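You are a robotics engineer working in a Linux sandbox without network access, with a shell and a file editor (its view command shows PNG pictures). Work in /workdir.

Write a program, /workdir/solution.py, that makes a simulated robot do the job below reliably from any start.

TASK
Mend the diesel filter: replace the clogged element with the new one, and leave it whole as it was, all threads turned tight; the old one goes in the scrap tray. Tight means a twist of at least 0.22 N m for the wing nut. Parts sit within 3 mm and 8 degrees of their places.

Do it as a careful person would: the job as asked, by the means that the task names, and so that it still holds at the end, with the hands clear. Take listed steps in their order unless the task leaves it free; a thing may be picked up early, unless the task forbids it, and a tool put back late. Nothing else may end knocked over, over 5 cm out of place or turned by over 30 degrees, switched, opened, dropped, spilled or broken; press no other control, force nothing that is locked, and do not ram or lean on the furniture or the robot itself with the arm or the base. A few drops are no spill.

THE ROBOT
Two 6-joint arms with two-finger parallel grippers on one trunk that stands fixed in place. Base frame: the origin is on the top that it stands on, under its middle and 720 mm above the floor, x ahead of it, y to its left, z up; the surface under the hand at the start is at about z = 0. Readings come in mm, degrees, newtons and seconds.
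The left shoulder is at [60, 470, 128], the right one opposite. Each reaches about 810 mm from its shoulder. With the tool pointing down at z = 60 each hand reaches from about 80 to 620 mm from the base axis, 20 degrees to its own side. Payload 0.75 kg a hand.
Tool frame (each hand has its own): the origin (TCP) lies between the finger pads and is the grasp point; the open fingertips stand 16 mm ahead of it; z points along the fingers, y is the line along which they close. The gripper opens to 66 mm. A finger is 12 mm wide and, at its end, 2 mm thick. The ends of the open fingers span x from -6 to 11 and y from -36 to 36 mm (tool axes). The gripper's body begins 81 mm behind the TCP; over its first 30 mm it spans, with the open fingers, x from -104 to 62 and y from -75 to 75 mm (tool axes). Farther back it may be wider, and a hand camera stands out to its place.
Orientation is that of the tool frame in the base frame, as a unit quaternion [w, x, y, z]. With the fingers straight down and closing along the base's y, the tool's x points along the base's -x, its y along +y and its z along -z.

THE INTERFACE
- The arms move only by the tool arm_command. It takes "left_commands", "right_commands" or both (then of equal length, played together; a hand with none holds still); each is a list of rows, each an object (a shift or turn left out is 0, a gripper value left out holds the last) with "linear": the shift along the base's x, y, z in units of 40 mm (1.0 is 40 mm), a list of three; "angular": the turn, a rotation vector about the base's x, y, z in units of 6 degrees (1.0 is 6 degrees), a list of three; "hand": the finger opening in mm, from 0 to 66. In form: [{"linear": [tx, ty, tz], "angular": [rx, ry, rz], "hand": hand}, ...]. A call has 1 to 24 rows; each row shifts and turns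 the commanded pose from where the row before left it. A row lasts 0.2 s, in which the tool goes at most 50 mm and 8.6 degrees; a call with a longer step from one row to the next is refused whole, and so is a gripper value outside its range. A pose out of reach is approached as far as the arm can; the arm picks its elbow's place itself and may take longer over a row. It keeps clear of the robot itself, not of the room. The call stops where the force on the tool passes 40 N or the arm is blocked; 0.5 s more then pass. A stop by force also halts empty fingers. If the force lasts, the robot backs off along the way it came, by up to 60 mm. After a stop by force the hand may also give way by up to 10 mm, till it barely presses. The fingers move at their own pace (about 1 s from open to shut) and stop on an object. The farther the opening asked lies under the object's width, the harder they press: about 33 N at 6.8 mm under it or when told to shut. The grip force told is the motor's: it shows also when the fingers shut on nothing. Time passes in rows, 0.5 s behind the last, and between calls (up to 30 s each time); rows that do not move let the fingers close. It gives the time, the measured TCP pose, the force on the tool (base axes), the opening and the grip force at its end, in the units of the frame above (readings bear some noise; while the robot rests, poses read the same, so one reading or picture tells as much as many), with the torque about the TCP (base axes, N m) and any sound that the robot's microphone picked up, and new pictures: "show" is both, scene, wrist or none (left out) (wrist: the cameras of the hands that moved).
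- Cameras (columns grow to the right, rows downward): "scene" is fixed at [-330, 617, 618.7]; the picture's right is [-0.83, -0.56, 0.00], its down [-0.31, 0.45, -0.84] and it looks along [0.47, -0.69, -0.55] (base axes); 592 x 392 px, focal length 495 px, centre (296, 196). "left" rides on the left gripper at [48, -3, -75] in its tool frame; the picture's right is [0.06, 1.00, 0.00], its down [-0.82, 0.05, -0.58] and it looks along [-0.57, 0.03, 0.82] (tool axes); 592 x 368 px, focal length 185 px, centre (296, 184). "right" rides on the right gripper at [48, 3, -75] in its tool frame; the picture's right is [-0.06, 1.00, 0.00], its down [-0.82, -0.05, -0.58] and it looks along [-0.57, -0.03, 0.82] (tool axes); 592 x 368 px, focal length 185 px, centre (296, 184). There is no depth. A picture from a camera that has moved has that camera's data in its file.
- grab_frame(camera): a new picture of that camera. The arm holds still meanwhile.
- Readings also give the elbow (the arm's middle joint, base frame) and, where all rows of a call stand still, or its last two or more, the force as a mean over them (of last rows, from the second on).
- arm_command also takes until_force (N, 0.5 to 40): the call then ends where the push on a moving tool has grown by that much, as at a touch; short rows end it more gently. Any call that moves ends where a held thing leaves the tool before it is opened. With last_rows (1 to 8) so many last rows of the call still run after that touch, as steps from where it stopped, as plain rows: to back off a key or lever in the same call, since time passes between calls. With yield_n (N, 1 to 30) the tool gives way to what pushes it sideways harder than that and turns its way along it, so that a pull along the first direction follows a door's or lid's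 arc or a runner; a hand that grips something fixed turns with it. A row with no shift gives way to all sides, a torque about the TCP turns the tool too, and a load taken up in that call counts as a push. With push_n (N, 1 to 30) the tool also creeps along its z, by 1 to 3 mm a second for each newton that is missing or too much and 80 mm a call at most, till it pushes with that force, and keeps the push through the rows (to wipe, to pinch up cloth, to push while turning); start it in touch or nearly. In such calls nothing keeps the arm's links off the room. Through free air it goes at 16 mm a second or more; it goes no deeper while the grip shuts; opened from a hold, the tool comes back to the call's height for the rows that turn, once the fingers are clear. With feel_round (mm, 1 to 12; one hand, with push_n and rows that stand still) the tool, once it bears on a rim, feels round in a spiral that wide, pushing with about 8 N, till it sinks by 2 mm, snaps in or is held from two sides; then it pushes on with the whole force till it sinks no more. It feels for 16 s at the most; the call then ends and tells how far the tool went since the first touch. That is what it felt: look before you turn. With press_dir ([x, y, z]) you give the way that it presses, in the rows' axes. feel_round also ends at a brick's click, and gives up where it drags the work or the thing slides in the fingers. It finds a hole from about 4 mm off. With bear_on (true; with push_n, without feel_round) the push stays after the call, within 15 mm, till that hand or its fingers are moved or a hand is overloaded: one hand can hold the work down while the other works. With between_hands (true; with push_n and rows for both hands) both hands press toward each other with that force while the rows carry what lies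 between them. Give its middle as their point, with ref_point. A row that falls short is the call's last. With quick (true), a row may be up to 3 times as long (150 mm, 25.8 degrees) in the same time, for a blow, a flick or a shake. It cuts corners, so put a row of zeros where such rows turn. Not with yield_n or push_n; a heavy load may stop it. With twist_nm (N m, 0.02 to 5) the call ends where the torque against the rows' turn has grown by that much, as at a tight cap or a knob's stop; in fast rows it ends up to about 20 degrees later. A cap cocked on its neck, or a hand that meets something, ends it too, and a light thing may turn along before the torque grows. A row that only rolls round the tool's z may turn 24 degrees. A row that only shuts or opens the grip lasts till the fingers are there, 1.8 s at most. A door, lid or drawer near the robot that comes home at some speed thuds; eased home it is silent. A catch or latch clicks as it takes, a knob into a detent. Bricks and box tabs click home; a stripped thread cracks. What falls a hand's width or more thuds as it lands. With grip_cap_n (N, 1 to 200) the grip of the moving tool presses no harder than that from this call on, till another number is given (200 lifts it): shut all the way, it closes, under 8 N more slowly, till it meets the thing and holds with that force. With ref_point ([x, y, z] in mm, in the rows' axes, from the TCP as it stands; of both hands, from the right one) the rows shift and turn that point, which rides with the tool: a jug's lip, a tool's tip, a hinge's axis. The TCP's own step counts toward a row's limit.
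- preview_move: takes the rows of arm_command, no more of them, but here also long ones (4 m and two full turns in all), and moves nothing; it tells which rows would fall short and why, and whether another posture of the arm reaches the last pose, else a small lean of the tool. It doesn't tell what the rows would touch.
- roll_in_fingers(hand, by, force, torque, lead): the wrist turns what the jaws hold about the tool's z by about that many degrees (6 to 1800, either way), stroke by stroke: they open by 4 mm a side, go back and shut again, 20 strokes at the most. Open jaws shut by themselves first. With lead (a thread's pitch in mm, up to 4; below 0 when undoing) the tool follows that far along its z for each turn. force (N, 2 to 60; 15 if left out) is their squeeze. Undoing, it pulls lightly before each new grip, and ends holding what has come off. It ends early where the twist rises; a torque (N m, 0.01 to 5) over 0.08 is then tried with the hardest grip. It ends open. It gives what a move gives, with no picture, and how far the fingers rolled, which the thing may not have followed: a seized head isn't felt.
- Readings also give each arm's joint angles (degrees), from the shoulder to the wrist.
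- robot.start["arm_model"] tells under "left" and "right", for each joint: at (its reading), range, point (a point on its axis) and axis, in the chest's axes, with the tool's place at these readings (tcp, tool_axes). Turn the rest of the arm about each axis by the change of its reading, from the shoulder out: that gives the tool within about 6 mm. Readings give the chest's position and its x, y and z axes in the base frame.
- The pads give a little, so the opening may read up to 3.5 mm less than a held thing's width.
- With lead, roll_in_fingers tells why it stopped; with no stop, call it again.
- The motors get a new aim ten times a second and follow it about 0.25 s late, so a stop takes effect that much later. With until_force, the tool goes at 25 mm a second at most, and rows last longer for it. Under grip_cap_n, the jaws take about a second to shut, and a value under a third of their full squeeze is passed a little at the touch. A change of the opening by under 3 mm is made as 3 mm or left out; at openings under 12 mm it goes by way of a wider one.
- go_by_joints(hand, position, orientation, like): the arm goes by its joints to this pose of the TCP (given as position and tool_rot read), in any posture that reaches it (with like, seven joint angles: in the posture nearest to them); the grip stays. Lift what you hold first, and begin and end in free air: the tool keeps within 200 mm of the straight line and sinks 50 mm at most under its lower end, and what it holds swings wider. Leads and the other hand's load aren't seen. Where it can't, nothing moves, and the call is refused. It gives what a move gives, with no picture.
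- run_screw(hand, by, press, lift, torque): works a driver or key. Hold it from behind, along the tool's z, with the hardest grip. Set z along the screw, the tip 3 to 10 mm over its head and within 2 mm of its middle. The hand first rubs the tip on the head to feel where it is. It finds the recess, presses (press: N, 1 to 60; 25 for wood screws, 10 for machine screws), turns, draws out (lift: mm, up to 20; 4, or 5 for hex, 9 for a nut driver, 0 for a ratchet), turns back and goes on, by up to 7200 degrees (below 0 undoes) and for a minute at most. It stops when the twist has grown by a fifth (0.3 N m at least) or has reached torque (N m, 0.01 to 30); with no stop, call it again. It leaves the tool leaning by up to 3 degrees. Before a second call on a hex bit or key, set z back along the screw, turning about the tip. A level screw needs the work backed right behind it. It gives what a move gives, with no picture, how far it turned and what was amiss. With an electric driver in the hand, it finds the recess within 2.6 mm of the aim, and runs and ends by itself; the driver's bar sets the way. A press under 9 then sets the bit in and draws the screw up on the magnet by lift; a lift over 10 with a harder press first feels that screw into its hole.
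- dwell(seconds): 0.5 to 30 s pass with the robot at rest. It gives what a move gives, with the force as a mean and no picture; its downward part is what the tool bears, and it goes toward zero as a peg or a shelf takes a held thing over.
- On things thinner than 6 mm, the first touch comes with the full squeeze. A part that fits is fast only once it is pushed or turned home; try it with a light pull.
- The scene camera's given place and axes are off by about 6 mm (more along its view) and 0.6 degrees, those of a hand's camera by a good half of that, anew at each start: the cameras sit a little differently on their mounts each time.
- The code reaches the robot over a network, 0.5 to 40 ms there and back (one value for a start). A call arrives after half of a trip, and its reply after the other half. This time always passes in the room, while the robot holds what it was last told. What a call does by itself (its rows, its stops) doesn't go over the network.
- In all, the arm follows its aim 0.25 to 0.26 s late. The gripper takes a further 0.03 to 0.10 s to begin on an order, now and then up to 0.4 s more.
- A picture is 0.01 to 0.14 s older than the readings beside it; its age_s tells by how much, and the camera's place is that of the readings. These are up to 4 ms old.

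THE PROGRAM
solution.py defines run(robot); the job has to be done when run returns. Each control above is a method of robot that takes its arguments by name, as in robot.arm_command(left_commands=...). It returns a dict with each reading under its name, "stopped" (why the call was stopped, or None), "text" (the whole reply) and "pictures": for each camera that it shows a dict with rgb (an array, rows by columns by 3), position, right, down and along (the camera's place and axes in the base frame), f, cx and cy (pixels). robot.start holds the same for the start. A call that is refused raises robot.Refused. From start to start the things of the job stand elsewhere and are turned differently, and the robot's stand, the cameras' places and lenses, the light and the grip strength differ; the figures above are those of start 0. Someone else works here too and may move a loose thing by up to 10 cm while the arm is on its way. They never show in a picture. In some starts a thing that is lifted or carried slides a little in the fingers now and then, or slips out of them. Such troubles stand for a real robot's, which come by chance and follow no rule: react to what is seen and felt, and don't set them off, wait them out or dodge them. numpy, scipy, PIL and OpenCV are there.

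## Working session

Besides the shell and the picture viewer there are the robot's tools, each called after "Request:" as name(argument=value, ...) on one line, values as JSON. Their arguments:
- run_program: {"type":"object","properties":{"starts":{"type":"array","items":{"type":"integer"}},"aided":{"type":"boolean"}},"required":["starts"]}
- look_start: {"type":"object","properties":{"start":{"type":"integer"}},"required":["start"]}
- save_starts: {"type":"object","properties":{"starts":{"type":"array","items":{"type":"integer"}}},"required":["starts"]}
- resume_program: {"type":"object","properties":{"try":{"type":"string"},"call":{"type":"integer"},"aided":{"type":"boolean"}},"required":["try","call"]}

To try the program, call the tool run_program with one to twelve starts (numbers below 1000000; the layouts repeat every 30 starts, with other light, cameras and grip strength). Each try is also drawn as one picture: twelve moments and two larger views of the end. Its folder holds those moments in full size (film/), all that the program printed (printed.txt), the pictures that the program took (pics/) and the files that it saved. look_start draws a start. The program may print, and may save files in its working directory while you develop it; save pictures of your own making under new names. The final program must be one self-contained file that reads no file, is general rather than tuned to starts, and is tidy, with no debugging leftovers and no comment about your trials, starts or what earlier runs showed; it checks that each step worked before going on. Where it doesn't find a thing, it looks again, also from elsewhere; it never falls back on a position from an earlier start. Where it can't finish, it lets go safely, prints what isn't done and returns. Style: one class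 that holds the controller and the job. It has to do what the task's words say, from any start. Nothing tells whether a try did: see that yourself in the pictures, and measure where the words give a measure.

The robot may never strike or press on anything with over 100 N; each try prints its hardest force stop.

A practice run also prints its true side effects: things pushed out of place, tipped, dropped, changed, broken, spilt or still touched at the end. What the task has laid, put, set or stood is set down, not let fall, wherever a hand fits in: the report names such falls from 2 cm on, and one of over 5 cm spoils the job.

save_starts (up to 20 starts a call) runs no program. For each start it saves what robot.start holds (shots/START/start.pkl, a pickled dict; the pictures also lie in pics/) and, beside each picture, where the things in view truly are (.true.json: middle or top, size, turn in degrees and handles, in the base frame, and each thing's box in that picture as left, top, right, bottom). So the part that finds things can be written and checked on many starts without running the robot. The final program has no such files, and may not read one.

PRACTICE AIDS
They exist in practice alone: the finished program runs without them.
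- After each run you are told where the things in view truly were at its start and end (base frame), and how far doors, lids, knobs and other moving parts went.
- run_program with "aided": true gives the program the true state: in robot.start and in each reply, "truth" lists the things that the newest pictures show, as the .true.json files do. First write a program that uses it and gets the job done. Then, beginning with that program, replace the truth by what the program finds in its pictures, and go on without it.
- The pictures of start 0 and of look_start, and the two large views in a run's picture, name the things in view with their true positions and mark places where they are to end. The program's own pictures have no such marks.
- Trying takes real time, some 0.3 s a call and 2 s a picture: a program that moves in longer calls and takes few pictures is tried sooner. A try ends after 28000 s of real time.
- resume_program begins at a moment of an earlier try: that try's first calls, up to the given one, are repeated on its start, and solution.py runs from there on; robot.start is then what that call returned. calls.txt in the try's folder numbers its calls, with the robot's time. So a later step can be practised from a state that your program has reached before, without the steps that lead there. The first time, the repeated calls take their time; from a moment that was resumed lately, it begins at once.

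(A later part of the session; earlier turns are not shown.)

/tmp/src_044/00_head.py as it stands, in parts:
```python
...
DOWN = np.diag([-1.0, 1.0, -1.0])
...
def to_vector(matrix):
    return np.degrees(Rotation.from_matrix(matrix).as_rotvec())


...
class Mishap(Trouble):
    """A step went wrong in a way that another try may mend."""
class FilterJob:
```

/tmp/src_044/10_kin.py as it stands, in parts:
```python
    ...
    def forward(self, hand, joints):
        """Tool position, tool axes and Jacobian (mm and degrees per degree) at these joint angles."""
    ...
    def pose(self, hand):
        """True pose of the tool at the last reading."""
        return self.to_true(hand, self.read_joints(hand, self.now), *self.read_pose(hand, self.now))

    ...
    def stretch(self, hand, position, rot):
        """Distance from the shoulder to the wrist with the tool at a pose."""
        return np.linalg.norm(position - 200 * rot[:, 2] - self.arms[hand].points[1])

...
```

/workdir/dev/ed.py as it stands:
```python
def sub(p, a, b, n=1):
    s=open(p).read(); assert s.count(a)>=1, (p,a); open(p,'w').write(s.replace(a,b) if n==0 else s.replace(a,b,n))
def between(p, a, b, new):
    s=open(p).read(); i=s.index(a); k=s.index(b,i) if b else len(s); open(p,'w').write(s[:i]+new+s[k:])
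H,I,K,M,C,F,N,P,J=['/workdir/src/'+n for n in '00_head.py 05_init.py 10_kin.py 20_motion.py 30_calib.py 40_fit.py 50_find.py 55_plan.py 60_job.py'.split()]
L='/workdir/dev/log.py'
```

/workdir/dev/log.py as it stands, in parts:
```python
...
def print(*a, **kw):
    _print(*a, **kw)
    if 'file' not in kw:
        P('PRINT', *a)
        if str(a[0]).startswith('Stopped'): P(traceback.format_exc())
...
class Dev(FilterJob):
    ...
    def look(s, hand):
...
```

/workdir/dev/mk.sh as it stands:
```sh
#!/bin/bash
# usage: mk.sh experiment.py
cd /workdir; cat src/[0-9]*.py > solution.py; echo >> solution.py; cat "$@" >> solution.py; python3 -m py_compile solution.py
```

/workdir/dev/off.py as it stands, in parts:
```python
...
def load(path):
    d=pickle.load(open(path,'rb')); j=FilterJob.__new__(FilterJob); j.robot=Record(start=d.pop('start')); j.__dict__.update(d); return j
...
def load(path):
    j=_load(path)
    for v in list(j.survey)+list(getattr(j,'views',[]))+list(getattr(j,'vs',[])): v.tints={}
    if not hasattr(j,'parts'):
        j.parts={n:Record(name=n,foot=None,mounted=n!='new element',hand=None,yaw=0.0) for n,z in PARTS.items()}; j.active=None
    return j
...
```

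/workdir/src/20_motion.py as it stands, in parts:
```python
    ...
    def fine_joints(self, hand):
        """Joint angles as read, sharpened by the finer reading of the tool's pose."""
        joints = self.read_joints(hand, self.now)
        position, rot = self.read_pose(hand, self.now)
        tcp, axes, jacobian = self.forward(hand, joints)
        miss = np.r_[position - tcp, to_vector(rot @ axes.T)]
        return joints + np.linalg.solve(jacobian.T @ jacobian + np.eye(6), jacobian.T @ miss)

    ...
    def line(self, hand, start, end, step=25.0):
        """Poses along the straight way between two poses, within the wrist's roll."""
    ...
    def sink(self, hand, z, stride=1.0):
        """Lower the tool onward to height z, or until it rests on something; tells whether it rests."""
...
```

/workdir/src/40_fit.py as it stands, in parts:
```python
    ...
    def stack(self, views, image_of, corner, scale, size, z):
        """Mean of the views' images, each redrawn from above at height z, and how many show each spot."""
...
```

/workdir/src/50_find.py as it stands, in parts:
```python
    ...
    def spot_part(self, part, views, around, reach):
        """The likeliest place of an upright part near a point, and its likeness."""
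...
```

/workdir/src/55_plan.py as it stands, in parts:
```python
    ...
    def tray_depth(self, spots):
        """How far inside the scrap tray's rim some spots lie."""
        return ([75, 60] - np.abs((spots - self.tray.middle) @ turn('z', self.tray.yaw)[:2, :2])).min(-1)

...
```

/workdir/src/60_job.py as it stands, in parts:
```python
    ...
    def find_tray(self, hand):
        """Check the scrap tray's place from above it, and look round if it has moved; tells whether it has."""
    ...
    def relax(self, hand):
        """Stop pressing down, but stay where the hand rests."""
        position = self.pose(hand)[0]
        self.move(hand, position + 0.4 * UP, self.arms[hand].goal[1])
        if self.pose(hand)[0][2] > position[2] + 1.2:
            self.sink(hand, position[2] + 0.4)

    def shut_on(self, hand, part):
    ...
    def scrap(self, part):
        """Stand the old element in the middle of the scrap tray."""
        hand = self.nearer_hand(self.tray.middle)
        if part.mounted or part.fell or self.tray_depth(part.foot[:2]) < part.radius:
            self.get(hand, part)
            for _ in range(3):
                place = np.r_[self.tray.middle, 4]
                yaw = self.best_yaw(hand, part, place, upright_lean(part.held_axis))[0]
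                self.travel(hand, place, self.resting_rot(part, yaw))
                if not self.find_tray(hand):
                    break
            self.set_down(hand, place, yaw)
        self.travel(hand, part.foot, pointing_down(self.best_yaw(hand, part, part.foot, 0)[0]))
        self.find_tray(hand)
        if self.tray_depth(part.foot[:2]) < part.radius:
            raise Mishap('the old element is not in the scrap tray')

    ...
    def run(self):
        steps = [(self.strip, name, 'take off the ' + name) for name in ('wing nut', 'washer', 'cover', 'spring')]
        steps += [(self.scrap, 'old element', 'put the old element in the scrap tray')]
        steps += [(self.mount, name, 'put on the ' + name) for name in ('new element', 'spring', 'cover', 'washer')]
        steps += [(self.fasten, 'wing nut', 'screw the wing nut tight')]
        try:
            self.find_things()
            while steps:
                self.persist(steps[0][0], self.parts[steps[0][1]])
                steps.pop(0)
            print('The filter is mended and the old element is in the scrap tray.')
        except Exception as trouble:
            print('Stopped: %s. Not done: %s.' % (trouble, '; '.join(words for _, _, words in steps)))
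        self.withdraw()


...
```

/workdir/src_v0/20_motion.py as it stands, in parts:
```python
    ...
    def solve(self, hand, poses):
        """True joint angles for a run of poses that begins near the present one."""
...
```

View /tmp/m.png

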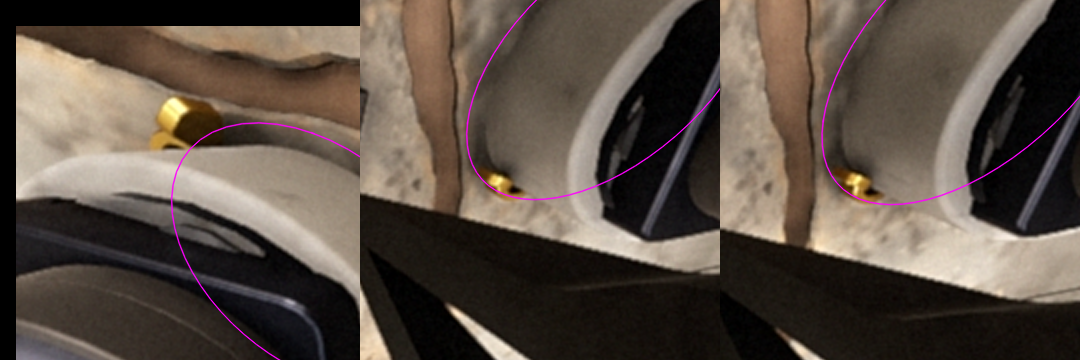

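```bash
cd /workdir; cat > /tmp/e.py <<'E'
exec(open('/workdir/dev/ed.py').read())
between(J,"        if grounded and not part.mounted:","        self.shut_on(hand, part)\n        self.tried.pop()","""        if grounded and not part.mounted:
            rests = self.sink(hand, position[2] + 5, stride=10) or self.sink(hand, position[2] - 6)
        else:
            rests = self.sink(hand, position[2], stride=15)
        if rests and (part.mounted or self.pose(hand)[0][2] > position[2] + 11):
            raise Mishap('the fingers met something beside the %s' % part.name)
        if rests:
            self.relax(hand)
""")
E
python3 /tmp/e.py; cat > /tmp/a.py <<'E'
exec(open('/workdir/dev/off.py').read())
for d in sorted(glob.glob('/workdir/runs/04[2-5]_start*')):
    if not os.path.exists(d+'/state.pkl'): continue
    j=load(d+'/state.pkl'); j.tried=[]; p=j.parts['old element']
    for v in j.views:
        if v.stack and v.stack[0].startswith('scrap') and v.stack[-1].startswith('find_tray') and v.load is None:
            foot=v.feet['old element'][0]
            a=j.spot_part(p,[v],foot,60); b=j.spot_part(p,[v],foot+[0,120,0],50)
            print(d[-12:],'%.2f off %.1f | elsewhere %.2f'%(a[1]/p.stands,np.linalg.norm(a[0]-foot),b[1]/p.stands))
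E
python3 /tmp/a.py
```

```text
/042_start10 1.78 off 0.0 | elsewhere 0.45
/042_start19 1.69 off 1.4 | elsewhere 0.68
/042_start29 1.41 off 1.4 | elsewhere 0.44
/042_start46 1.17 off 1.4 | elsewhere 0.60
/042_start56 1.57 off 0.0 | elsewhere 0.48
/042_start64 1.87 off 0.0 | elsewhere 0.49
/042_start72 1.46 off 1.4 | elsewhere 0.33
043_start131 1.87 off 0.0 | elsewhere 0.62
043_start132 1.43 off 0.0 | elsewhere 0.41
043_start133 2.00 off 0.0 | elsewhere 0.75
043_start134 1.73 off 1.4 | elsewhere 0.44
043_start135 1.80 off 0.0 | elsewhere 0.53
/043_start25 1.29 off 0.0 | elsewhere 0.62
/043_start46 1.13 off 1.4 | elsewhere 0.72
/043_start72 1.50 off 1.4 | elsewhere 0.36
044_start142 1.56 off 2.0 | elsewhere 0.65
044_start169 1.52 off 1.4 | elsewhere 0.60
044_start174 1.60 off 0.0 | elsewhere 0.38
044_start177 1.75 off 0.0 | elsewhere 0.37
044_start179 1.49 off 1.4 | elsewhere 0.40
045_start158 1.55 off 0.0 | elsewhere 0.41
045_start182 1.96 off 0.0 | elsewhere 0.55
045_start183 1.89 off 1.4 | elsewhere 0.42
045_start184 1.85 off 0.0 | elsewhere 0.54
045_start185 1.54 off 1.4 | elsewhere 0.38
045_start187 1.86 off 0.0 | elsewhere 0.43
045_start188 1.28 off 1.4 | elsewhere 0.42
045_start189 1.53 off 0.0 | elsewhere 0.63
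```

```bash
cd /workdir; cat > /tmp/e.py <<'E'
exec(open('/workdir/dev/ed.py').read())
sub(J,'''        """Stand the old element in the middle of the scrap tray."""''','''        """Stand the old element in the middle of the scrap tray, and see that it is there."""''')
sub(J,"""        self.find_tray(hand)
        if self.tray_depth(part.foot[:2]) < part.radius:
""","""        foot, likeness = self.spot_part(part, [self.look(hand)], part.foot, 30)
        self.find_tray(hand)
        if likeness < 0.85 * part.stands or self.tray_depth(foot[:2]) < part.radius:
""")
sub(J,"""        steps += [(self.fasten, 'wing nut', 'screw the wing nut tight')]
""","""        steps += [(self.fasten, 'wing nut', 'screw the wing nut tight'),
                  (self.scrap, 'old element', 'see that the old element is still in the scrap tray')]
""")
E
python3 /tmp/e.py; dev/mk.sh dev/log.py; awk 'length>125{print FILENAME": "FNR": "length}' src/*
```

```text
src/05_init.py: 5: 130
src/40_fit.py: 178: 129
src/50_find.py: 91: 127
src/50_find.py: 159: 130
src/50_find.py: 175: 127
src/55_plan.py: 8: 130
src/55_plan.py: 88: 131
src/55_plan.py: 89: 127
src/55_plan.py: 163: 127
src/55_plan.py: 178: 128
src/60_job.py: 99: 127
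src/60_job.py: 421: 129
```

Request:
run_program(starts=[201,202,203,204,205,206,207,208], aided=true)

```text
start 201: the program ran to its end; ended at 965 s after 832 calls; force stops 0; side effects: none; picture: runs/046_start201/film.png
truly, at the start (base frame, mm): filter head middle [203.0, 4.0, 72.0], turned -108.0 degrees; new element middle [141.0, 252.0, 39.0], turned -127.0 degrees; filter cover middle [203.0, 4.0, 87.0], turned -108.0 degrees; copper washer middle [203.0, 4.0, 135.0], turned -108.0 degrees; wing nut middle [203.0, 4.0, 147.0], turned -108.0 degrees; scrap top [115.0, -232.0, 4.0], turned -67.0 degrees; leaflet middle [472.0, 13.0, 133.0], turned -101.0 degrees; scrap tray middle [115.0, -232.0, 18.0], turned -67.0 degrees; filter board middle [112.0, 225.0, 11.0], turned -127.0 degrees
truly, at the end (base frame, mm): filter head middle [202.0, 6.0, 72.0], turned -109.0 degrees; filter cover middle [202.0, 5.0, 87.0], turned -108.0 degrees; copper washer middle [202.0, 5.0, 135.0], turned -95.0 degrees; wing nut middle [202.0, 6.0, 147.0], turned 2.0 degrees; clogged element middle [115.0, -230.0, 34.0], turned -135.0 degrees; scrap top [115.0, -232.0, 4.0], turned -67.0 degrees; scrap tray middle [115.0, -232.0, 18.0], turned -67.0 degrees; filter board middle [112.0, 225.0, 11.0], turned -127.0 degrees; thick short bolt middle [502.0, 469.0, 11.0], turned 67.0 degrees; thin short bolt middle [528.0, 505.0, 9.0], turned 105.0 degrees; big nut middle [519.0, 521.0, 9.0], turned -70.0 degrees; leaflet middle [472.0, 13.0, 133.0], turned -101.0 degrees
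truly, parts that move: ball stud turns from 0 (shut) to 22 (open) degrees: -0 at the start, -0 to -0 on the way, -0 at the end
The filter is mended and the old element is in the scrap tray.

start 202: the program ran to its end; ended at 919 s after 793 calls; force stops 0; side effects: none; picture: runs/046_start202/film.png
truly, at the start (base frame, mm): filter head middle [227.0, -22.0, 72.0], turned -107.0 degrees; new element middle [166.0, 200.0, 39.0], turned 68.0 degrees; filter cover middle [227.0, -22.0, 87.0], turned -107.0 degrees; copper washer middle [227.0, -22.0, 135.0], turned -107.0 degrees; wing nut middle [227.0, -22.0, 147.0], turned -107.0 degrees; scrap top [59.0, -223.0, 4.0], turned -104.0 degrees; leaflet middle [437.0, -70.0, 133.0], turned -89.0 degrees; filter board middle [127.0, 219.0, 11.0], turned -75.0 degrees; pebble middle [611.0, -347.0, 4.0], turned -13.0 degrees; scrap tray middle [59.0, -223.0, 18.0], turned -104.0 degrees; tile chip middle [647.0, -380.0, 4.0], turned 42.0 degrees
truly, at the end (base frame, mm): filter head middle [226.0, -23.0, 72.0], turned -107.0 degrees; new element middle [226.0, -24.0, 70.0], turned 65.0 degrees; filter spring middle [226.0, -22.0, 110.0], turned -112.0 degrees; filter cover middle [226.0, -23.0, 87.0], turned -106.0 degrees; copper washer middle [226.0, -23.0, 135.0], turned -106.0 degrees; wing nut middle [226.0, -23.0, 147.0], turned 28.0 degrees; clogged element middle [59.0, -221.0, 34.0], turned -164.0 degrees; scrap top [59.0, -223.0, 4.0], turned -104.0 degrees; filter board middle [127.0, 219.0, 11.0], turned -75.0 degrees; scrap tray middle [59.0, -223.0, 18.0], turned -104.0 degrees; thick short bolt middle [502.0, 419.0, 11.0], turned 67.0 degrees; leaflet middle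 [437.0, -70.0, 133.0], turned -89.0 degrees; thin short bolt middle [528.0, 455.0, 9.0], turned 105.0 degrees; big nut middle [519.0, 471.0, 9.0], turned -70.0 degrees
The filter is mended and the old element is in the scrap tray.

start 203: the program ran to its end; ended at 902 s after 774 calls; force stops 0; side effects: none; picture: runs/046_start203/film.png
truly, at the start (base frame, mm): filter head middle [139.0, 21.0, 72.0], turned -100.0 degrees; new element middle [84.0, 275.0, 39.0], turned -147.0 degrees; filter cover middle [139.0, 21.0, 87.0], turned -100.0 degrees; wing nut middle [139.0, 21.0, 147.0], turned -100.0 degrees; scrap top [51.0, -216.0, 4.0], turned -88.0 degrees; leaflet middle [403.0, -21.0, 133.0], turned -73.0 degrees; scrap tray middle [51.0, -216.0, 18.0], turned -88.0 degrees; filter board middle [35.0, 266.0, 11.0], turned -90.0 degrees
truly, at the end (base frame, mm): filter head middle [139.0, 21.0, 72.0], turned -100.0 degrees; filter cover middle [138.0, 21.0, 87.0], turned -100.0 degrees; copper washer middle [139.0, 22.0, 135.0], turned -103.0 degrees; wing nut middle [139.0, 21.0, 147.0], turned 1.0 degrees; clogged element middle [52.0, -215.0, 34.0], turned -149.0 degrees; scrap top [51.0, -216.0, 4.0], turned -88.0 degrees; filter board middle [35.0, 266.0, 11.0], turned -90.0 degrees; scrap tray middle [51.0, -216.0, 18.0], turned -88.0 degrees; leaflet middle [403.0, -21.0, 133.0], turned -73.0 degrees
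truly, parts that move: ball stud turns from 0 (shut) to 22 (open) degrees: -0 at the start, -0 to -0 on the way, -0 at the end
The filter is mended and the old element is in the scrap tray.

start 204: the program ran to its end; ended at 990 s after 830 calls; force stops 0; side effects: none; picture: runs/046_start204/film.png
truly, at the start (base frame, mm): filter head middle [130.0, 11.0, 72.0], turned 83.0 degrees; new element middle [59.0, -196.0, 39.0], turned -54.0 degrees; filter cover middle [130.0, 11.0, 87.0], turned 83.0 degrees; wing nut middle [130.0, 11.0, 147.0], turned 83.0 degrees; scrap top [128.0, 239.0, 4.0], turned 122.0 degrees; scrap tray middle [128.0, 239.0, 18.0], turned 122.0 degrees; filter board middle [100.0, -224.0, 11.0], turned 102.0 degrees
truly, at the end (base frame, mm): filter head middle [130.0, 12.0, 72.0], turned 83.0 degrees; filter cover middle [130.0, 12.0, 87.0], turned -138.0 degrees; copper washer middle [130.0, 13.0, 135.0], turned 49.0 degrees; wing nut middle [130.0, 12.0, 147.0], turned -179.0 degrees; clogged element middle [130.0, 238.0, 34.0], turned 47.0 degrees; scrap top [128.0, 239.0, 4.0], turned 122.0 degrees; scrap tray middle [128.0, 239.0, 18.0], turned 122.0 degrees; filter board middle [100.0, -224.0, 11.0], turned 102.0 degrees
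Trying again: the cover has swung in the fingers.
The filter is mended and the old element is in the scrap tray.

start 205: the program ran to its end; ended at 904 s after 761 calls; force stops 0; side effects: none; picture: runs/046_start205/film.png
truly, at the start (base frame, mm): filter head middle [167.0, -54.0, 72.0], turned 95.0 degrees; new element middle [138.0, -226.0, 39.0], turned 24.0 degrees; filter cover middle [167.0, -54.0, 87.0], turned 95.0 degrees; wing nut middle [167.0, -54.0, 147.0], turned 95.0 degrees; scrap top [117.0, 226.0, 4.0], turned 58.0 degrees; scrap tray middle [117.0, 226.0, 18.0], turned 58.0 degrees; filter board middle [137.0, -286.0, 11.0], turned 84.0 degrees
truly, at the end (base frame, mm): filter head middle [167.0, -58.0, 72.0], turned 94.0 degrees; filter cover middle [167.0, -58.0, 87.0], turned 91.0 degrees; wing nut middle [167.0, -58.0, 147.0], turned -155.0 degrees; clogged element middle [118.0, 223.0, 34.0], turned 128.0 degrees; scrap top [117.0, 226.0, 4.0], turned 58.0 degrees; filter board middle [137.0, -286.0, 11.0], turned 84.0 degrees; scrap tray middle [117.0, 226.0, 18.0], turned 58.0 degrees
The filter is mended and the old element is in the scrap tray.

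start 206: the program ran to its end; ended at 926 s after 796 calls; force stops 0; side effects: none; picture: runs/046_start206/film.png
truly, at the start (base frame, mm): filter head middle [239.0, -35.0, 72.0], turned -81.0 degrees; new element middle [177.0, 244.0, 39.0], turned 76.0 degrees; filter cover middle [239.0, -35.0, 87.0], turned -81.0 degrees; copper washer middle [239.0, -35.0, 135.0], turned -81.0 degrees; wing nut middle [239.0, -35.0, 147.0], turned -81.0 degrees; scrap top [51.0, -249.0, 4.0], turned -109.0 degrees; thick short bolt middle [502.0, 419.0, 11.0], turned 67.0 degrees; leaflet middle [458.0, -79.0, 133.0], turned -93.0 degrees; big nut middle [519.0, 471.0, 9.0], turned -70.0 degrees; thin short bolt middle [528.0, 455.0, 9.0], turned 105.0 degrees; scrap tray middle [51.0, -249.0, 18.0], turned -109.0 degrees; ball stud middle [594.0, 462.0, 16.0], turned to -0.0 degrees (shut 0.0, open 22.0); filter board middle [117.0, 230.0, 11.0], turned -90.0 degrees; ball joint middle [630.0, 447.0, 14.0], turned 122.0 degrees
truly, at the end (base frame, mm): filter head middle [237.0, -40.0, 72.0], turned -82.0 degrees; new element middle [236.0, -41.0, 70.0], turned 68.0 degrees; filter spring middle [237.0, -41.0, 110.0], turned -76.0 degrees; filter cover middle [237.0, -40.0, 87.0], turned -82.0 degrees; copper washer middle [237.0, -41.0, 135.0], turned -90.0 degrees; wing nut middle [237.0, -40.0, 147.0], turned 24.0 degrees; clogged element middle [51.0, -248.0, 34.0], turned 8.0 degrees; scrap top [51.0, -249.0, 4.0], turned -109.0 degrees; filter board middle [117.0, 230.0, 11.0], turned -90.0 degrees; scrap tray middle [51.0, -249.0, 18.0], turned -109.0 degrees; leaflet middle [458.0, -79.0, 133.0], turned -93.0 degrees; thick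 short bolt middle [502.0, 419.0, 11.0], turned 67.0 degrees
truly, parts that move: ball stud turns from 0 (shut) to 22 (open) degrees: -0 at the start, -0 to -0 on the way, -0 at the end
The filter is mended and the old element is in the scrap tray.

start 207: the program ran to its end; ended at 1065 s after 832 calls; force stops 0; side effects: none; picture: runs/046_start207/film.png
truly, at the start (base frame, mm): filter head middle [161.0, -10.0, 72.0], turned 124.0 degrees; new element middle [159.0, -197.0, 39.0], turned 157.0 degrees; filter cover middle [161.0, -10.0, 87.0], turned 124.0 degrees; wing nut middle [161.0, -10.0, 147.0], turned 124.0 degrees; scrap top [110.0, 223.0, 4.0], turned 117.0 degrees; scrap tray middle [110.0, 223.0, 18.0], turned 117.0 degrees; filter board middle [130.0, -243.0, 11.0], turned 64.0 degrees
truly, at the end (base frame, mm): filter head middle [160.0, -8.0, 72.0], turned 123.0 degrees; filter cover middle [159.0, -8.0, 87.0], turned 109.0 degrees; wing nut middle [160.0, -8.0, 147.0], turned -178.0 degrees; clogged element middle [112.0, 224.0, 34.0], turned 90.0 degrees; scrap top [110.0, 223.0, 4.0], turned 117.0 degrees; filter board middle [130.0, -243.0, 11.0], turned 64.0 degrees; scrap tray middle [110.0, 223.0, 18.0], turned 117.0 degrees
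truly, parts that move: ball stud turns from 0 (shut) to 22 (open) degrees: -0 at the start, -0 to -0 on the way, -0 at the end
Trying again: the spring does not stand where it should.
The filter is mended and the old element is in the scrap tray.

start 208: the program ran to its end; ended at 0 s after 0 calls; force stops 0; side effects: none; picture: runs/046_start208/film.png
truly, at the start (base frame, mm): filter head middle [188.0, -16.0, 72.0], turned -85.0 degrees; new element middle [40.0, 265.0, 39.0], turned 52.0 degrees; filter cover middle [188.0, -16.0, 87.0], turned -85.0 degrees; copper washer middle [188.0, -16.0, 135.0], turned -85.0 degrees; wing nut middle [188.0, -16.0, 147.0], turned -85.0 degrees; scrap top [12.0, -203.0, 4.0], turned -81.0 degrees; leaflet middle [402.0, 84.0, 133.0], turned -86.0 degrees; scrap tray middle [12.0, -203.0, 18.0], turned -81.0 degrees; pebble middle [561.0, -297.0, 4.0], turned -13.0 degrees; pebble middle [600.0, -127.0, 5.0], turned 53.0 degrees; filter board middle [49.0, 243.0, 11.0], turned -67.0 degrees; tile chip middle [597.0, -330.0, 4.0], turned 42.0 degrees
truly, at the end (base frame, mm): filter head middle [188.0, -16.0, 72.0], turned -85.0 degrees; new element middle [40.0, 265.0, 39.0], turned 52.0 degrees; filter cover middle [188.0, -16.0, 87.0], turned -85.0 degrees; copper washer middle [188.0, -16.0, 135.0], turned -85.0 degrees; wing nut middle [188.0, -16.0, 147.0], turned -85.0 degrees; scrap top [12.0, -203.0, 4.0], turned -81.0 degrees; leaflet middle [402.0, 84.0, 133.0], turned -86.0 degrees; scrap tray middle [12.0, -203.0, 18.0], turned -81.0 degrees; pebble middle [561.0, -297.0, 4.0], turned -13.0 degrees; pebble middle [600.0, -127.0, 5.0], turned 53.0 degrees; filter board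 middle [49.0, 243.0, 11.0], turned -67.0 degrees; tile chip middle [597.0, -330.0, 4.0], turned 42.0 degrees
Stopped: the left hand cannot reach [282.  61. 270.]. Not done: take off the wing nut; take off the washer; take off the cover; take off the spring; put the old element in the scrap tray; put on the new element; put on the spring; put on the cover; put on the washer; screw the wing nut tight; see that the old element is still in the scrap tray.
```

```bash
cd /workdir; cat runs/046_start208/out.txt | cut -c1-200 | head -40; cat > /tmp/a.py <<'E'
exec(open('/workdir/dev/off.py').read())
s=pickle.load(open('/workdir/runs/046_start208/state.pkl','rb'))['start']
for k,v in s.items():
    if k not in('pictures','text','truth','arm_model'): print(k,v)
print(s['arm_model']['left'])
j=FilterJob(Record(start=s)); print(j.arms['left'].limits)
print(j.fine_joints('left'), j.stretch('left',*j.pose('left')))
E
python3 /tmp/a.py; ls shots | wc -l; ls shots | tr '\n' ' '
```

```text
> find_things () [call 0, 0 s]
PRINT Stopped: the left hand cannot reach [282.  61. 270.]. Not done: take off the wing nut; take off the washer; take off the cover; take off the spring; put the old element in the scrap tray; put on
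Traceback (most recent call last):
  File "solution.py", line 1728, in run
    self.find_things()
    ~~~~~~~~~~~~~~~~^^
  File "solution.py", line 1809, in g
    try: r = f(s, *a, **kw)
             ~^^^^^^^^^^^^^
  File "solution.py", line 1555, in find_things
    self.stand_by(hand)
    ~~~~~~~~~~~~~^^^^^^
  File "solution.py", line 1124, in stand_by
    return self.move(hand, *end, step=35)
           ~~~~~~~~~^^^^^^^^^^^^^^^^^^^^^
  File "solution.py", line 331, in move
    self.follow(hand, self.line(hand, self.pose(hand), (np.asarray(position, float), rot), step))
    ~~~~~~~~~~~^^^^^^^^^^^^^^^^^^^^^^^^^^^^^^^^^^^^^^^^^^^^^^^^^^^^^^^^^^^^^^^^^^^^^^^^^^^^^^^^^^
  File "solution.py", line 312, in follow
    raise Mishap('the %s hand cannot reach %s' % (hand, np.round(position)))
<run_path>.Mishap: the left hand cannot reach [282.  61. 270.]

> withdraw () [call 0, 0 s]
END 0 0.0
stopped None
time_s 0.0
left_position [287.5, 26.6, 266.6]
left_tool_rot [-0.004, 0.003, 1.0, 0.01]
left_force [-0.1, -0.1, -1.5]
left_ft_torque [0.14, 0.05, 0.0]
left_gripper_width 66.0
left_gripper_force 0.0
left_joint angles [62.8, 45.4, 0.0, 10.1, 0.0, 125.8, 62.5]
left_elbow [177.2, 242.9, 296.0]
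right_position [292.4, -197.8, 271.8]
right_tool_rot [-0.004, -0.002, 1.0, -0.005]
right_force [-0.6, -0.6, -0.7]
right_ft_torque [-0.05, -0.05, -0.05]
right_gripper_width 66.0
right_gripper_force 0.1
right_joint angles [49.5, 0.8, 0.0, 80.7, 0.0, 99.3, 49.2]
right_elbow [100.9, -421.2, 427.3]
chest position [-0.1, -0.0, 128.1]
chest axes [[1.0, -0.0002, 0.0], [0.0002, 1.0, 0.0], [0.0, 0.0, 1.0]]
{'at': [62.82, 45.42, 0.0, 10.05, 0.03, 125.77, 62.53], 'range': [[-175.0, 175.0], [-104.0, 70.0], [0.0, 0.0], [2.0, 178.0], [-175.0, 175.0], [-105.0, 126.0], [-175.0, 175.0]], 'point': [[60.0, 470.0, -48.0], [60.0, 470.0, 0.0], [60.0, 470.0, 0.0], [176.7, 242.7, 168.2], [252.0, 96.1, 281.5], [289.6, 22.9, 338.2], [288.5, 24.9, 233.5]], 'axis': [[0.0, 0.0, -1.0], [0.8896, 0.4568, 0.0], [0.0, 0.0, 0.0], [0.8896, 0.4568, 0.0], [-0.3763, 0.7329, -0.5668], [0.8897, 0.4566, -0.0004], [0.0103, -0.0192, 0.9998]], 'slides': [False, False, False, False, False, False, False], 'tcp': [287.6, 26.7, 138.5], 'tool_axes': [[-0.9999, 0.0045, 0.0096], [0.0047, 0.9998, 0.0191], [-0.0095, 0.0192, -0.9998]]}
[[-175.  175.]
 [-104.   70.]
 [   2.  178.]
 [-175.  175.]
 [-105.  126.]
 [-175.  175.]]
[ 62.84  45.41  10.07  -0.03 125.74  62.47] 606.0103124732261
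30
0 1 10 11 12 13 14 15 16 17 18 19 2 20 21 22 23 24 25 26 27 28 29 3 4 5 6 7 8 9 
```

```bash
cd /workdir; cat > /tmp/a.py <<'E'
exec(open('/workdir/dev/off.py').read())
s=pickle.load(open('/workdir/runs/046_start208/state.pkl','rb'))['start']
j=FilterJob(Record(start=s)); hand='left'
joints=j.fine_joints(hand); position,rot=j.line(hand,j.pose(hand),(np.array([235,335,295.]),DOWN),35)[0]
print(position, j.stretch(hand,position,rot))
for _ in range(14):
    tcp, axes, jacobian = j.forward(hand, joints)
    miss = np.r_[position - tcp, to_vector(rot @ axes.T)]
    step = np.linalg.solve(jacobian.T @ jacobian + 1e-4 * np.eye(6), jacobian.T @ miss)
    print(joints,miss,step)
    joints += step / max(1.0, np.abs(step).max() / 12)
    joints[2] = max(joints[2], j.arms[hand].limits[2, 0])
E
python3 /tmp/a.py; for f in shots/*/start.pkl; do python3 - $f <<'E'
import pickle,sys
s=pickle.load(open(sys.argv[1],'rb')); print(sys.argv[1][6:-10],s['left_position'],s['left_joint angles'][3],s['right_position'],s['right_joint angles'][3])
E
done
```

```text
[281.67  60.87 269.76] 580.3684387968394
[ 62.84  45.41  10.07  -0.03 125.74  62.47] [-5.82 34.25  3.16 -0.08 -0.09  0.01] [  -1.17  162.44 -331.17   -0.15  171.28   -1.32]
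[ 62.8   51.29   2.    -0.03 131.95  62.42] [-3.99 29.85 20.15 -3.66 -1.93  0.01] [ -1.11  24.87 -58.05  -0.21  29.1   -1.25]
[ 62.57  56.44   2.    -0.07 137.96  62.16] [ -0.54  18.7   60.02 -13.56  -7.06  -0.  ] [ -0.86  21.64 -62.42  -0.43  25.53  -1.16]
[ 62.41  60.6    2.    -0.16 142.87  61.94] [  3.23   8.16  88.53 -21.6  -11.26  -0.  ] [ -0.69  18.13 -64.81  -0.54  22.36  -1.11]
[ 62.28  63.95   2.    -0.26 147.01  61.74] [  6.85  -1.33 108.79 -28.23 -14.76  -0.  ] [ -0.57  14.13 -64.76  -0.6   18.81  -1.06]
[ 62.17  66.57   2.    -0.37 150.5   61.54] [ 10.01  -9.44 122.52 -33.62 -17.62   0.  ] [ -0.47   9.64 -62.21  -0.59  14.64  -1.  ]
[ 62.08  68.43   2.    -0.48 153.32  61.35] [ 12.5  -15.92 130.58 -37.75 -19.84   0.01] [ -0.39   4.94 -57.49  -0.52   9.94  -0.88]
[ 62.    69.46   2.    -0.59 155.39  61.16] [ 14.15 -20.6  133.41 -40.48 -21.32   0.02] [ -0.32   0.51 -51.36  -0.36   5.12  -0.68]
[ 61.92  69.58   2.    -0.67 156.59  61.01] [ 14.89 -23.38 131.24 -41.62 -21.98   0.03] [ -0.26  -2.93 -44.99  -0.13   0.87  -0.41]
[ 61.85  68.8    2.    -0.71 156.82  60.89] [ 14.74 -24.3  124.68 -41.11 -21.77   0.05] [ -0.21  -4.64 -39.86   0.09  -2.    -0.16]
[ 61.79  67.4    2.    -0.68 156.22  60.85] [ 13.9  -23.71 115.53 -39.32 -20.88   0.05] [ -0.16  -4.41 -37.09   0.21  -3.01   0.  ]
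[ 61.74  65.98   2.    -0.61 155.25  60.85] [ 12.82 -22.4  106.99 -37.18 -19.8    0.06] [ -0.12  -2.99 -36.57   0.23  -2.55   0.06]
[ 61.7   65.     2.    -0.53 154.41  60.87] [ 11.9  -21.17 101.42 -35.55 -18.99   0.05] [ -0.09  -1.52 -37.16   0.21  -1.6    0.08]
[ 61.67  64.5    2.    -0.47 153.89  60.89] [ 11.3  -20.35  98.81 -34.64 -18.55   0.05] [ -0.07  -0.54 -37.93   0.17  -0.8    0.08]
0 [296.9, 192.6, 271.6] 79.0 [282.1, -61.6, 270.0] 45.1
1 [396.5, 469.7, 265.2] 87.0 [409.9, -402.3, 270.8] 81.0
10 [284.2, 49.3, 269.3] 38.3 [337.4, -246.3, 272.0] 81.0
11 [286.9, 30.1, 269.4] 20.0 [288.9, -203.2, 271.9] 82.1
12 [268.1, 106.9, 300.0] 55.0 [319.6, -149.9, 270.5] 66.0
13 [311.2, 166.0, 271.1] 71.1 [274.4, -88.5, 291.5] 50.1
14 [397.1, 470.4, 289.5] 81.3 [302.0, -182.8, 295.8] 70.1
15 [277.1, 79.7, 270.5] 53.4 [332.6, -253.6, 271.6] 83.0
16 [337.7, 103.0, 269.9] 47.4 [292.6, -197.7, 271.7] 80.6
17 [337.9, 101.9, 269.8] 47.1 [322.8, -143.3, 270.7] 63.6
18 [303.6, 181.1, 271.0] 75.8 [276.5, -82.0, 270.2] 54.3
19 [309.0, 370.9, 349.2] 79.9 [300.6, -469.8, 324.9] 90.9
2 [396.5, 469.9, 265.9] 86.9 [306.1, -347.3, 272.2] 97.6
20 [396.6, 470.9, 265.9] 86.8 [378.1, -357.2, 271.7] 85.3
21 [278.1, 76.8, 270.1] 52.1 [298.6, -188.7, 271.4] 77.9
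22 [396.7, 469.5, 267.3] 86.5 [339.3, -243.8, 271.3] 80.3
23 [281.9, 58.7, 269.9] 43.6 [291.1, -201.1, 303.4] 73.7
24 [366.0, 425.0, 271.7] 91.2 [300.7, -470.3, 324.8] 90.9
25 [268.1, 108.0, 303.0] 54.6 [309.8, -168.3, 271.5] 71.9
26 [285.3, 44.6, 269.9] 34.9 [367.8, -344.3, 272.4] 86.4
27 [339.7, 243.7, 271.5] 80.2 [284.7, -49.4, 270.0] 38.1
28 [300.3, 469.9, 313.4] 93.8 [281.2, -214.2, 317.1] 74.1
29 [334.5, 494.6, 272.1] 97.5 [300.6, -470.0, 325.2] 90.9
3 [333.5, 114.4, 270.6] 52.6 [310.3, -169.0, 293.0] 66.3
4 [314.6, 160.8, 270.8] 69.4 [334.7, -110.8, 270.1] 51.1
5 [324.4, 139.0, 270.7] 62.0 [308.0, -172.8, 271.3] 73.1
6 [303.4, 180.9, 291.3] 70.6 [336.4, -107.3, 270.6] 49.5
7 [284.8, 43.3, 270.5] 34.3 [295.9, -192.9, 272.0] 79.2
8 [281.3, 63.3, 270.1] 46.2 [301.1, -185.1, 271.4] 76.9
9 [396.3, 469.6, 265.6] 87.0 [293.3, -334.7, 271.9] 98.5
```

```bash
cd /workdir; cat > /tmp/a.py <<'E'
exec(open('/workdir/dev/off.py').read())
s=pickle.load(open('/workdir/runs/046_start208/state.pkl','rb'))['start']
j=FilterJob(Record(start=s)); hand='left'
for e in (2,6,10,12,14,16,18,20,25,30,40,50):
    q=j.fine_joints(hand); q[2]=e; print(e, '%.1f'%j.stretch(hand,*j.forward(hand,q)[:2]), '%.3f'%np.linalg.det(j.forward(hand,q)[2]))
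E
python3 /tmp/a.py
```

```text
2 604.0 -30.215
6 605.3 -17.648
10 605.9 -4.236
12 606.0 2.737
14 605.8 9.862
16 605.4 17.115
18 604.9 24.475
20 604.2 31.918
25 601.6 50.735
30 597.9 69.551
40 587.0 105.671
50 571.7 137.375
```

Request:
save_starts(starts=[301,302,303,304,305,306,307,308,309,310,311,312,313,314,315,316,317,318,319,320])

```text
shots/301: start.pkl, pics/000_scene.true.json, pics/000_right.true.json, pics/000_left.true.json
shots/302: start.pkl, pics/000_scene.true.json, pics/000_right.true.json, pics/000_left.true.json
shots/303: start.pkl, pics/000_scene.true.json, pics/000_right.true.json, pics/000_left.true.json
shots/304: start.pkl, pics/000_scene.true.json, pics/000_right.true.json, pics/000_left.true.json
shots/305: start.pkl, pics/000_scene.true.json, pics/000_right.true.json, pics/000_left.true.json
shots/306: start.pkl, pics/000_scene.true.json, pics/000_right.true.json, pics/000_left.true.json
shots/307: start.pkl, pics/000_scene.true.json, pics/000_right.true.json, pics/000_left.true.json
shots/308: start.pkl, pics/000_scene.true.json, pics/000_right.true.json, pics/000_left.true.json
shots/309: start.pkl, pics/000_scene.true.json, pics/000_right.true.json, pics/000_left.true.json
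shots/310: start.pkl, pics/000_scene.true.json, pics/000_right.true.json, pics/000_left.true.json
shots/311: start.pkl, pics/000_scene.true.json, pics/000_right.true.json, pics/000_left.true.json
shots/312: start.pkl, pics/000_scene.true.json, pics/000_right.true.json, pics/000_left.true.json
shots/313: start.pkl, pics/000_scene.true.json, pics/000_right.true.json, pics/000_left.true.json
shots/314: start.pkl, pics/000_scene.true.json, pics/000_right.true.json, pics/000_left.true.json
shots/315: start.pkl, pics/000_scene.true.json, pics/000_right.true.json, pics/000_left.true.json
shots/316: start.pkl, pics/000_scene.true.json, pics/000_right.true.json, pics/000_left.true.json
shots/317: start.pkl, pics/000_scene.true.json, pics/000_right.true.json, pics/000_left.true.json
shots/318: start.pkl, pics/000_scene.true.json, pics/000_right.true.json, pics/000_left.true.json
shots/319: start.pkl, pics/000_scene.true.json, pics/000_right.true.json, pics/000_left.true.json
shots/320: start.pkl, pics/000_scene.true.json, pics/000_right.true.json, pics/000_left.true.json
```

Request:
save_starts(starts=[321,322,323,324,325,326,327,328,329,330,338,341,358,371,388,401,418,431,448,461])

```text
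shots/321: start.pkl, pics/000_scene.true.json, pics/000_right.true.json, pics/000_left.true.json
shots/322: start.pkl, pics/000_scene.true.json, pics/000_right.true.json, pics/000_left.true.json
shots/323: start.pkl, pics/000_scene.true.json, pics/000_right.true.json, pics/000_left.true.json
shots/324: start.pkl, pics/000_scene.true.json, pics/000_right.true.json, pics/000_left.true.json
shots/325: start.pkl, pics/000_scene.true.json, pics/000_right.true.json, pics/000_left.true.json
shots/326: start.pkl, pics/000_scene.true.json, pics/000_right.true.json, pics/000_left.true.json
shots/327: start.pkl, pics/000_scene.true.json, pics/000_right.true.json, pics/000_left.true.json
shots/328: start.pkl, pics/000_scene.true.json, pics/000_right.true.json, pics/000_left.true.json
shots/329: start.pkl, pics/000_scene.true.json, pics/000_right.true.json, pics/000_left.true.json
shots/330: start.pkl, pics/000_scene.true.json, pics/000_right.true.json, pics/000_left.true.json
shots/338: start.pkl, pics/000_scene.true.json, pics/000_right.true.json, pics/000_left.true.json
shots/341: start.pkl, pics/000_scene.true.json, pics/000_right.true.json, pics/000_left.true.json
shots/358: start.pkl, pics/000_scene.true.json, pics/000_right.true.json, pics/000_left.true.json
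shots/371: start.pkl, pics/000_scene.true.json, pics/000_right.true.json, pics/000_left.true.json
shots/388: start.pkl, pics/000_scene.true.json, pics/000_right.true.json, pics/000_left.true.json
shots/401: start.pkl, pics/000_scene.true.json, pics/000_right.true.json, pics/000_left.true.json
shots/418: start.pkl, pics/000_scene.true.json, pics/000_right.true.json, pics/000_left.true.json
shots/431: start.pkl, pics/000_scene.true.json, pics/000_right.true.json, pics/000_left.true.json
shots/448: start.pkl, pics/000_scene.true.json, pics/000_right.true.json, pics/000_left.true.json
shots/461: start.pkl, pics/000_scene.true.json, pics/000_right.true.json, pics/000_left.true.json
```

```bash
cd /workdir; python3 - <<'E'
import pickle,glob,numpy as np
R=[]
for f in glob.glob('shots/*/start.pkl'):
    n=int(f.split('/')[1]); s=pickle.load(open(f,'rb'))
    R.append((n%30,n,[round(a) for a in s['left_position']],s['left_joint angles'][3],[round(a) for a in s['right_position']],s['right_joint angles'][3],s['left_tool_rot'],s['right_tool_rot'],s['left_gripper_width'],s['right_gripper_width']))
for r in sorted(R): print(*r[:6], '' if abs(r[6][2])>.999 and abs(r[7][2])>.999 else r[6:])
E
```

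```text
0 0 [297, 193, 272] 79.0 [282, -62, 270] 45.1 
0 330 [297, 192, 306] 70.1 [278, -77, 270] 52.6 
1 1 [396, 470, 265] 87.0 [410, -402, 271] 81.0 
1 301 [396, 470, 266] 86.9 [359, -305, 271] 84.5 
2 2 [396, 470, 266] 86.9 [306, -347, 272] 97.6 
2 302 [396, 470, 266] 86.9 [383, -416, 272] 87.4 
3 3 [334, 114, 271] 52.6 [310, -169, 293] 66.3 
3 303 [330, 126, 270] 57.4 [334, -116, 270] 53.2 
4 4 [315, 161, 271] 69.4 [335, -111, 270] 51.1 
4 304 [322, 145, 271] 64.3 [315, -157, 271] 68.4 
5 5 [324, 139, 271] 62.0 [308, -173, 271] 73.1 
5 305 [280, 69, 270] 48.5 [303, -181, 305] 66.9 
6 6 [303, 181, 291] 70.6 [336, -107, 271] 49.5 
6 306 [261, 123, 308] 58.7 [284, -53, 270] 40.6 
7 7 [285, 43, 270] 34.3 [296, -193, 272] 79.2 
7 307 [284, 50, 270] 38.8 [310, -168, 272] 71.7 
8 8 [281, 63, 270] 46.2 [301, -185, 271] 76.9 
8 308 [282, 59, 270] 44.0 [281, -215, 298] 79.3 
8 338 [279, 72, 270] 50.0 [303, -181, 271] 75.8 
9 9 [396, 470, 266] 87.0 [293, -335, 272] 98.5 
9 309 [300, 470, 321] 91.9 [273, -358, 326] 90.5 
10 10 [284, 49, 269] 38.3 [337, -246, 272] 81.0 
10 310 [284, 55, 270] 41.8 [283, -213, 304] 77.1 
11 11 [287, 30, 269] 20.0 [289, -203, 272] 82.1 
11 311 [396, 469, 266] 86.8 [293, -197, 271] 80.4 
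11 341 [287, 27, 271] 12.2 [311, -280, 338] 73.6 
11 371 [397, 470, 289] 81.6 [327, -260, 294] 79.6 
11 401 [285, 46, 270] 36.1 [293, -197, 272] 80.4 
11 431 [286, 39, 270] 30.3 [283, -213, 307] 76.4 
11 461 [280, 70, 270] 49.4 [290, -201, 272] 81.5 
12 12 [268, 107, 300] 55.0 [320, -150, 270] 66.0 
12 312 [322, 146, 271] 64.4 [334, -113, 270] 52.2 
13 13 [311, 166, 271] 71.1 [274, -88, 292] 50.1 
13 313 [324, 139, 270] 62.2 [278, -75, 270] 51.6 
14 14 [397, 470, 290] 81.3 [302, -183, 296] 70.1 
14 314 [283, 55, 270] 41.6 [369, -293, 272] 81.1 
15 15 [277, 80, 270] 53.4 [333, -254, 272] 83.0 
15 315 [279, 72, 270] 50.0 [308, -173, 291] 67.9 
16 16 [338, 103, 270] 47.4 [293, -198, 272] 80.6 
16 316 [286, 37, 270] 29.1 [284, -211, 304] 76.6 
17 17 [338, 102, 270] 47.1 [323, -143, 271] 63.6 
17 317 [331, 122, 270] 55.9 [321, -147, 270] 65.0 
18 18 [304, 181, 271] 75.8 [276, -82, 270] 54.3 
18 318 [322, 145, 270] 64.2 [278, -77, 270] 52.4 
19 19 [309, 371, 349] 79.9 [301, -470, 325] 90.9 
19 319 [309, 357, 346] 79.8 [301, -470, 325] 90.9 
20 20 [397, 471, 266] 86.8 [378, -357, 272] 85.3 
20 320 [397, 471, 287] 81.9 [385, -432, 293] 82.9 
21 21 [278, 77, 270] 52.1 [299, -189, 271] 77.9 
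21 321 [284, 48, 270] 37.5 [310, -168, 271] 71.8 
22 22 [397, 470, 267] 86.5 [339, -244, 271] 80.3 
22 322 [286, 38, 270] 29.5 [371, -330, 271] 84.6 
23 23 [282, 59, 270] 43.6 [291, -201, 303] 73.7 
23 323 [281, 66, 270] 47.2 [333, -252, 272] 82.7 
24 24 [366, 425, 272] 91.2 [301, -470, 325] 90.9 
24 324 [301, 291, 330] 78.8 [301, -470, 325] 90.9 
25 25 [268, 108, 303] 54.6 [310, -168, 272] 71.9 
25 325 [338, 102, 270] 46.9 [328, -128, 271] 58.2 
26 26 [285, 45, 270] 34.9 [368, -344, 272] 86.4 
26 326 [286, 43, 270] 33.4 [279, -217, 322] 73.9 
27 27 [340, 244, 272] 80.2 [285, -49, 270] 38.1 
27 327 [308, 173, 271] 73.3 [337, -105, 270] 48.6 
28 28 [300, 470, 313] 93.8 [281, -214, 317] 74.1 
28 328 [288, 28, 273] 14.2 [318, -271, 272] 87.9 
28 358 [397, 470, 267] 86.6 [313, -276, 272] 89.2 
28 388 [288, 26, 266] 11.7 [314, -276, 272] 89.0 
28 418 [284, 53, 270] 40.7 [336, -248, 272] 81.4 
28 448 [284, 52, 270] 39.6 [276, -221, 302] 80.2 
29 29 [334, 495, 272] 97.5 [301, -470, 325] 90.9 
29 329 [319, 367, 272] 96.9 [300, -470, 325] 90.9 
```

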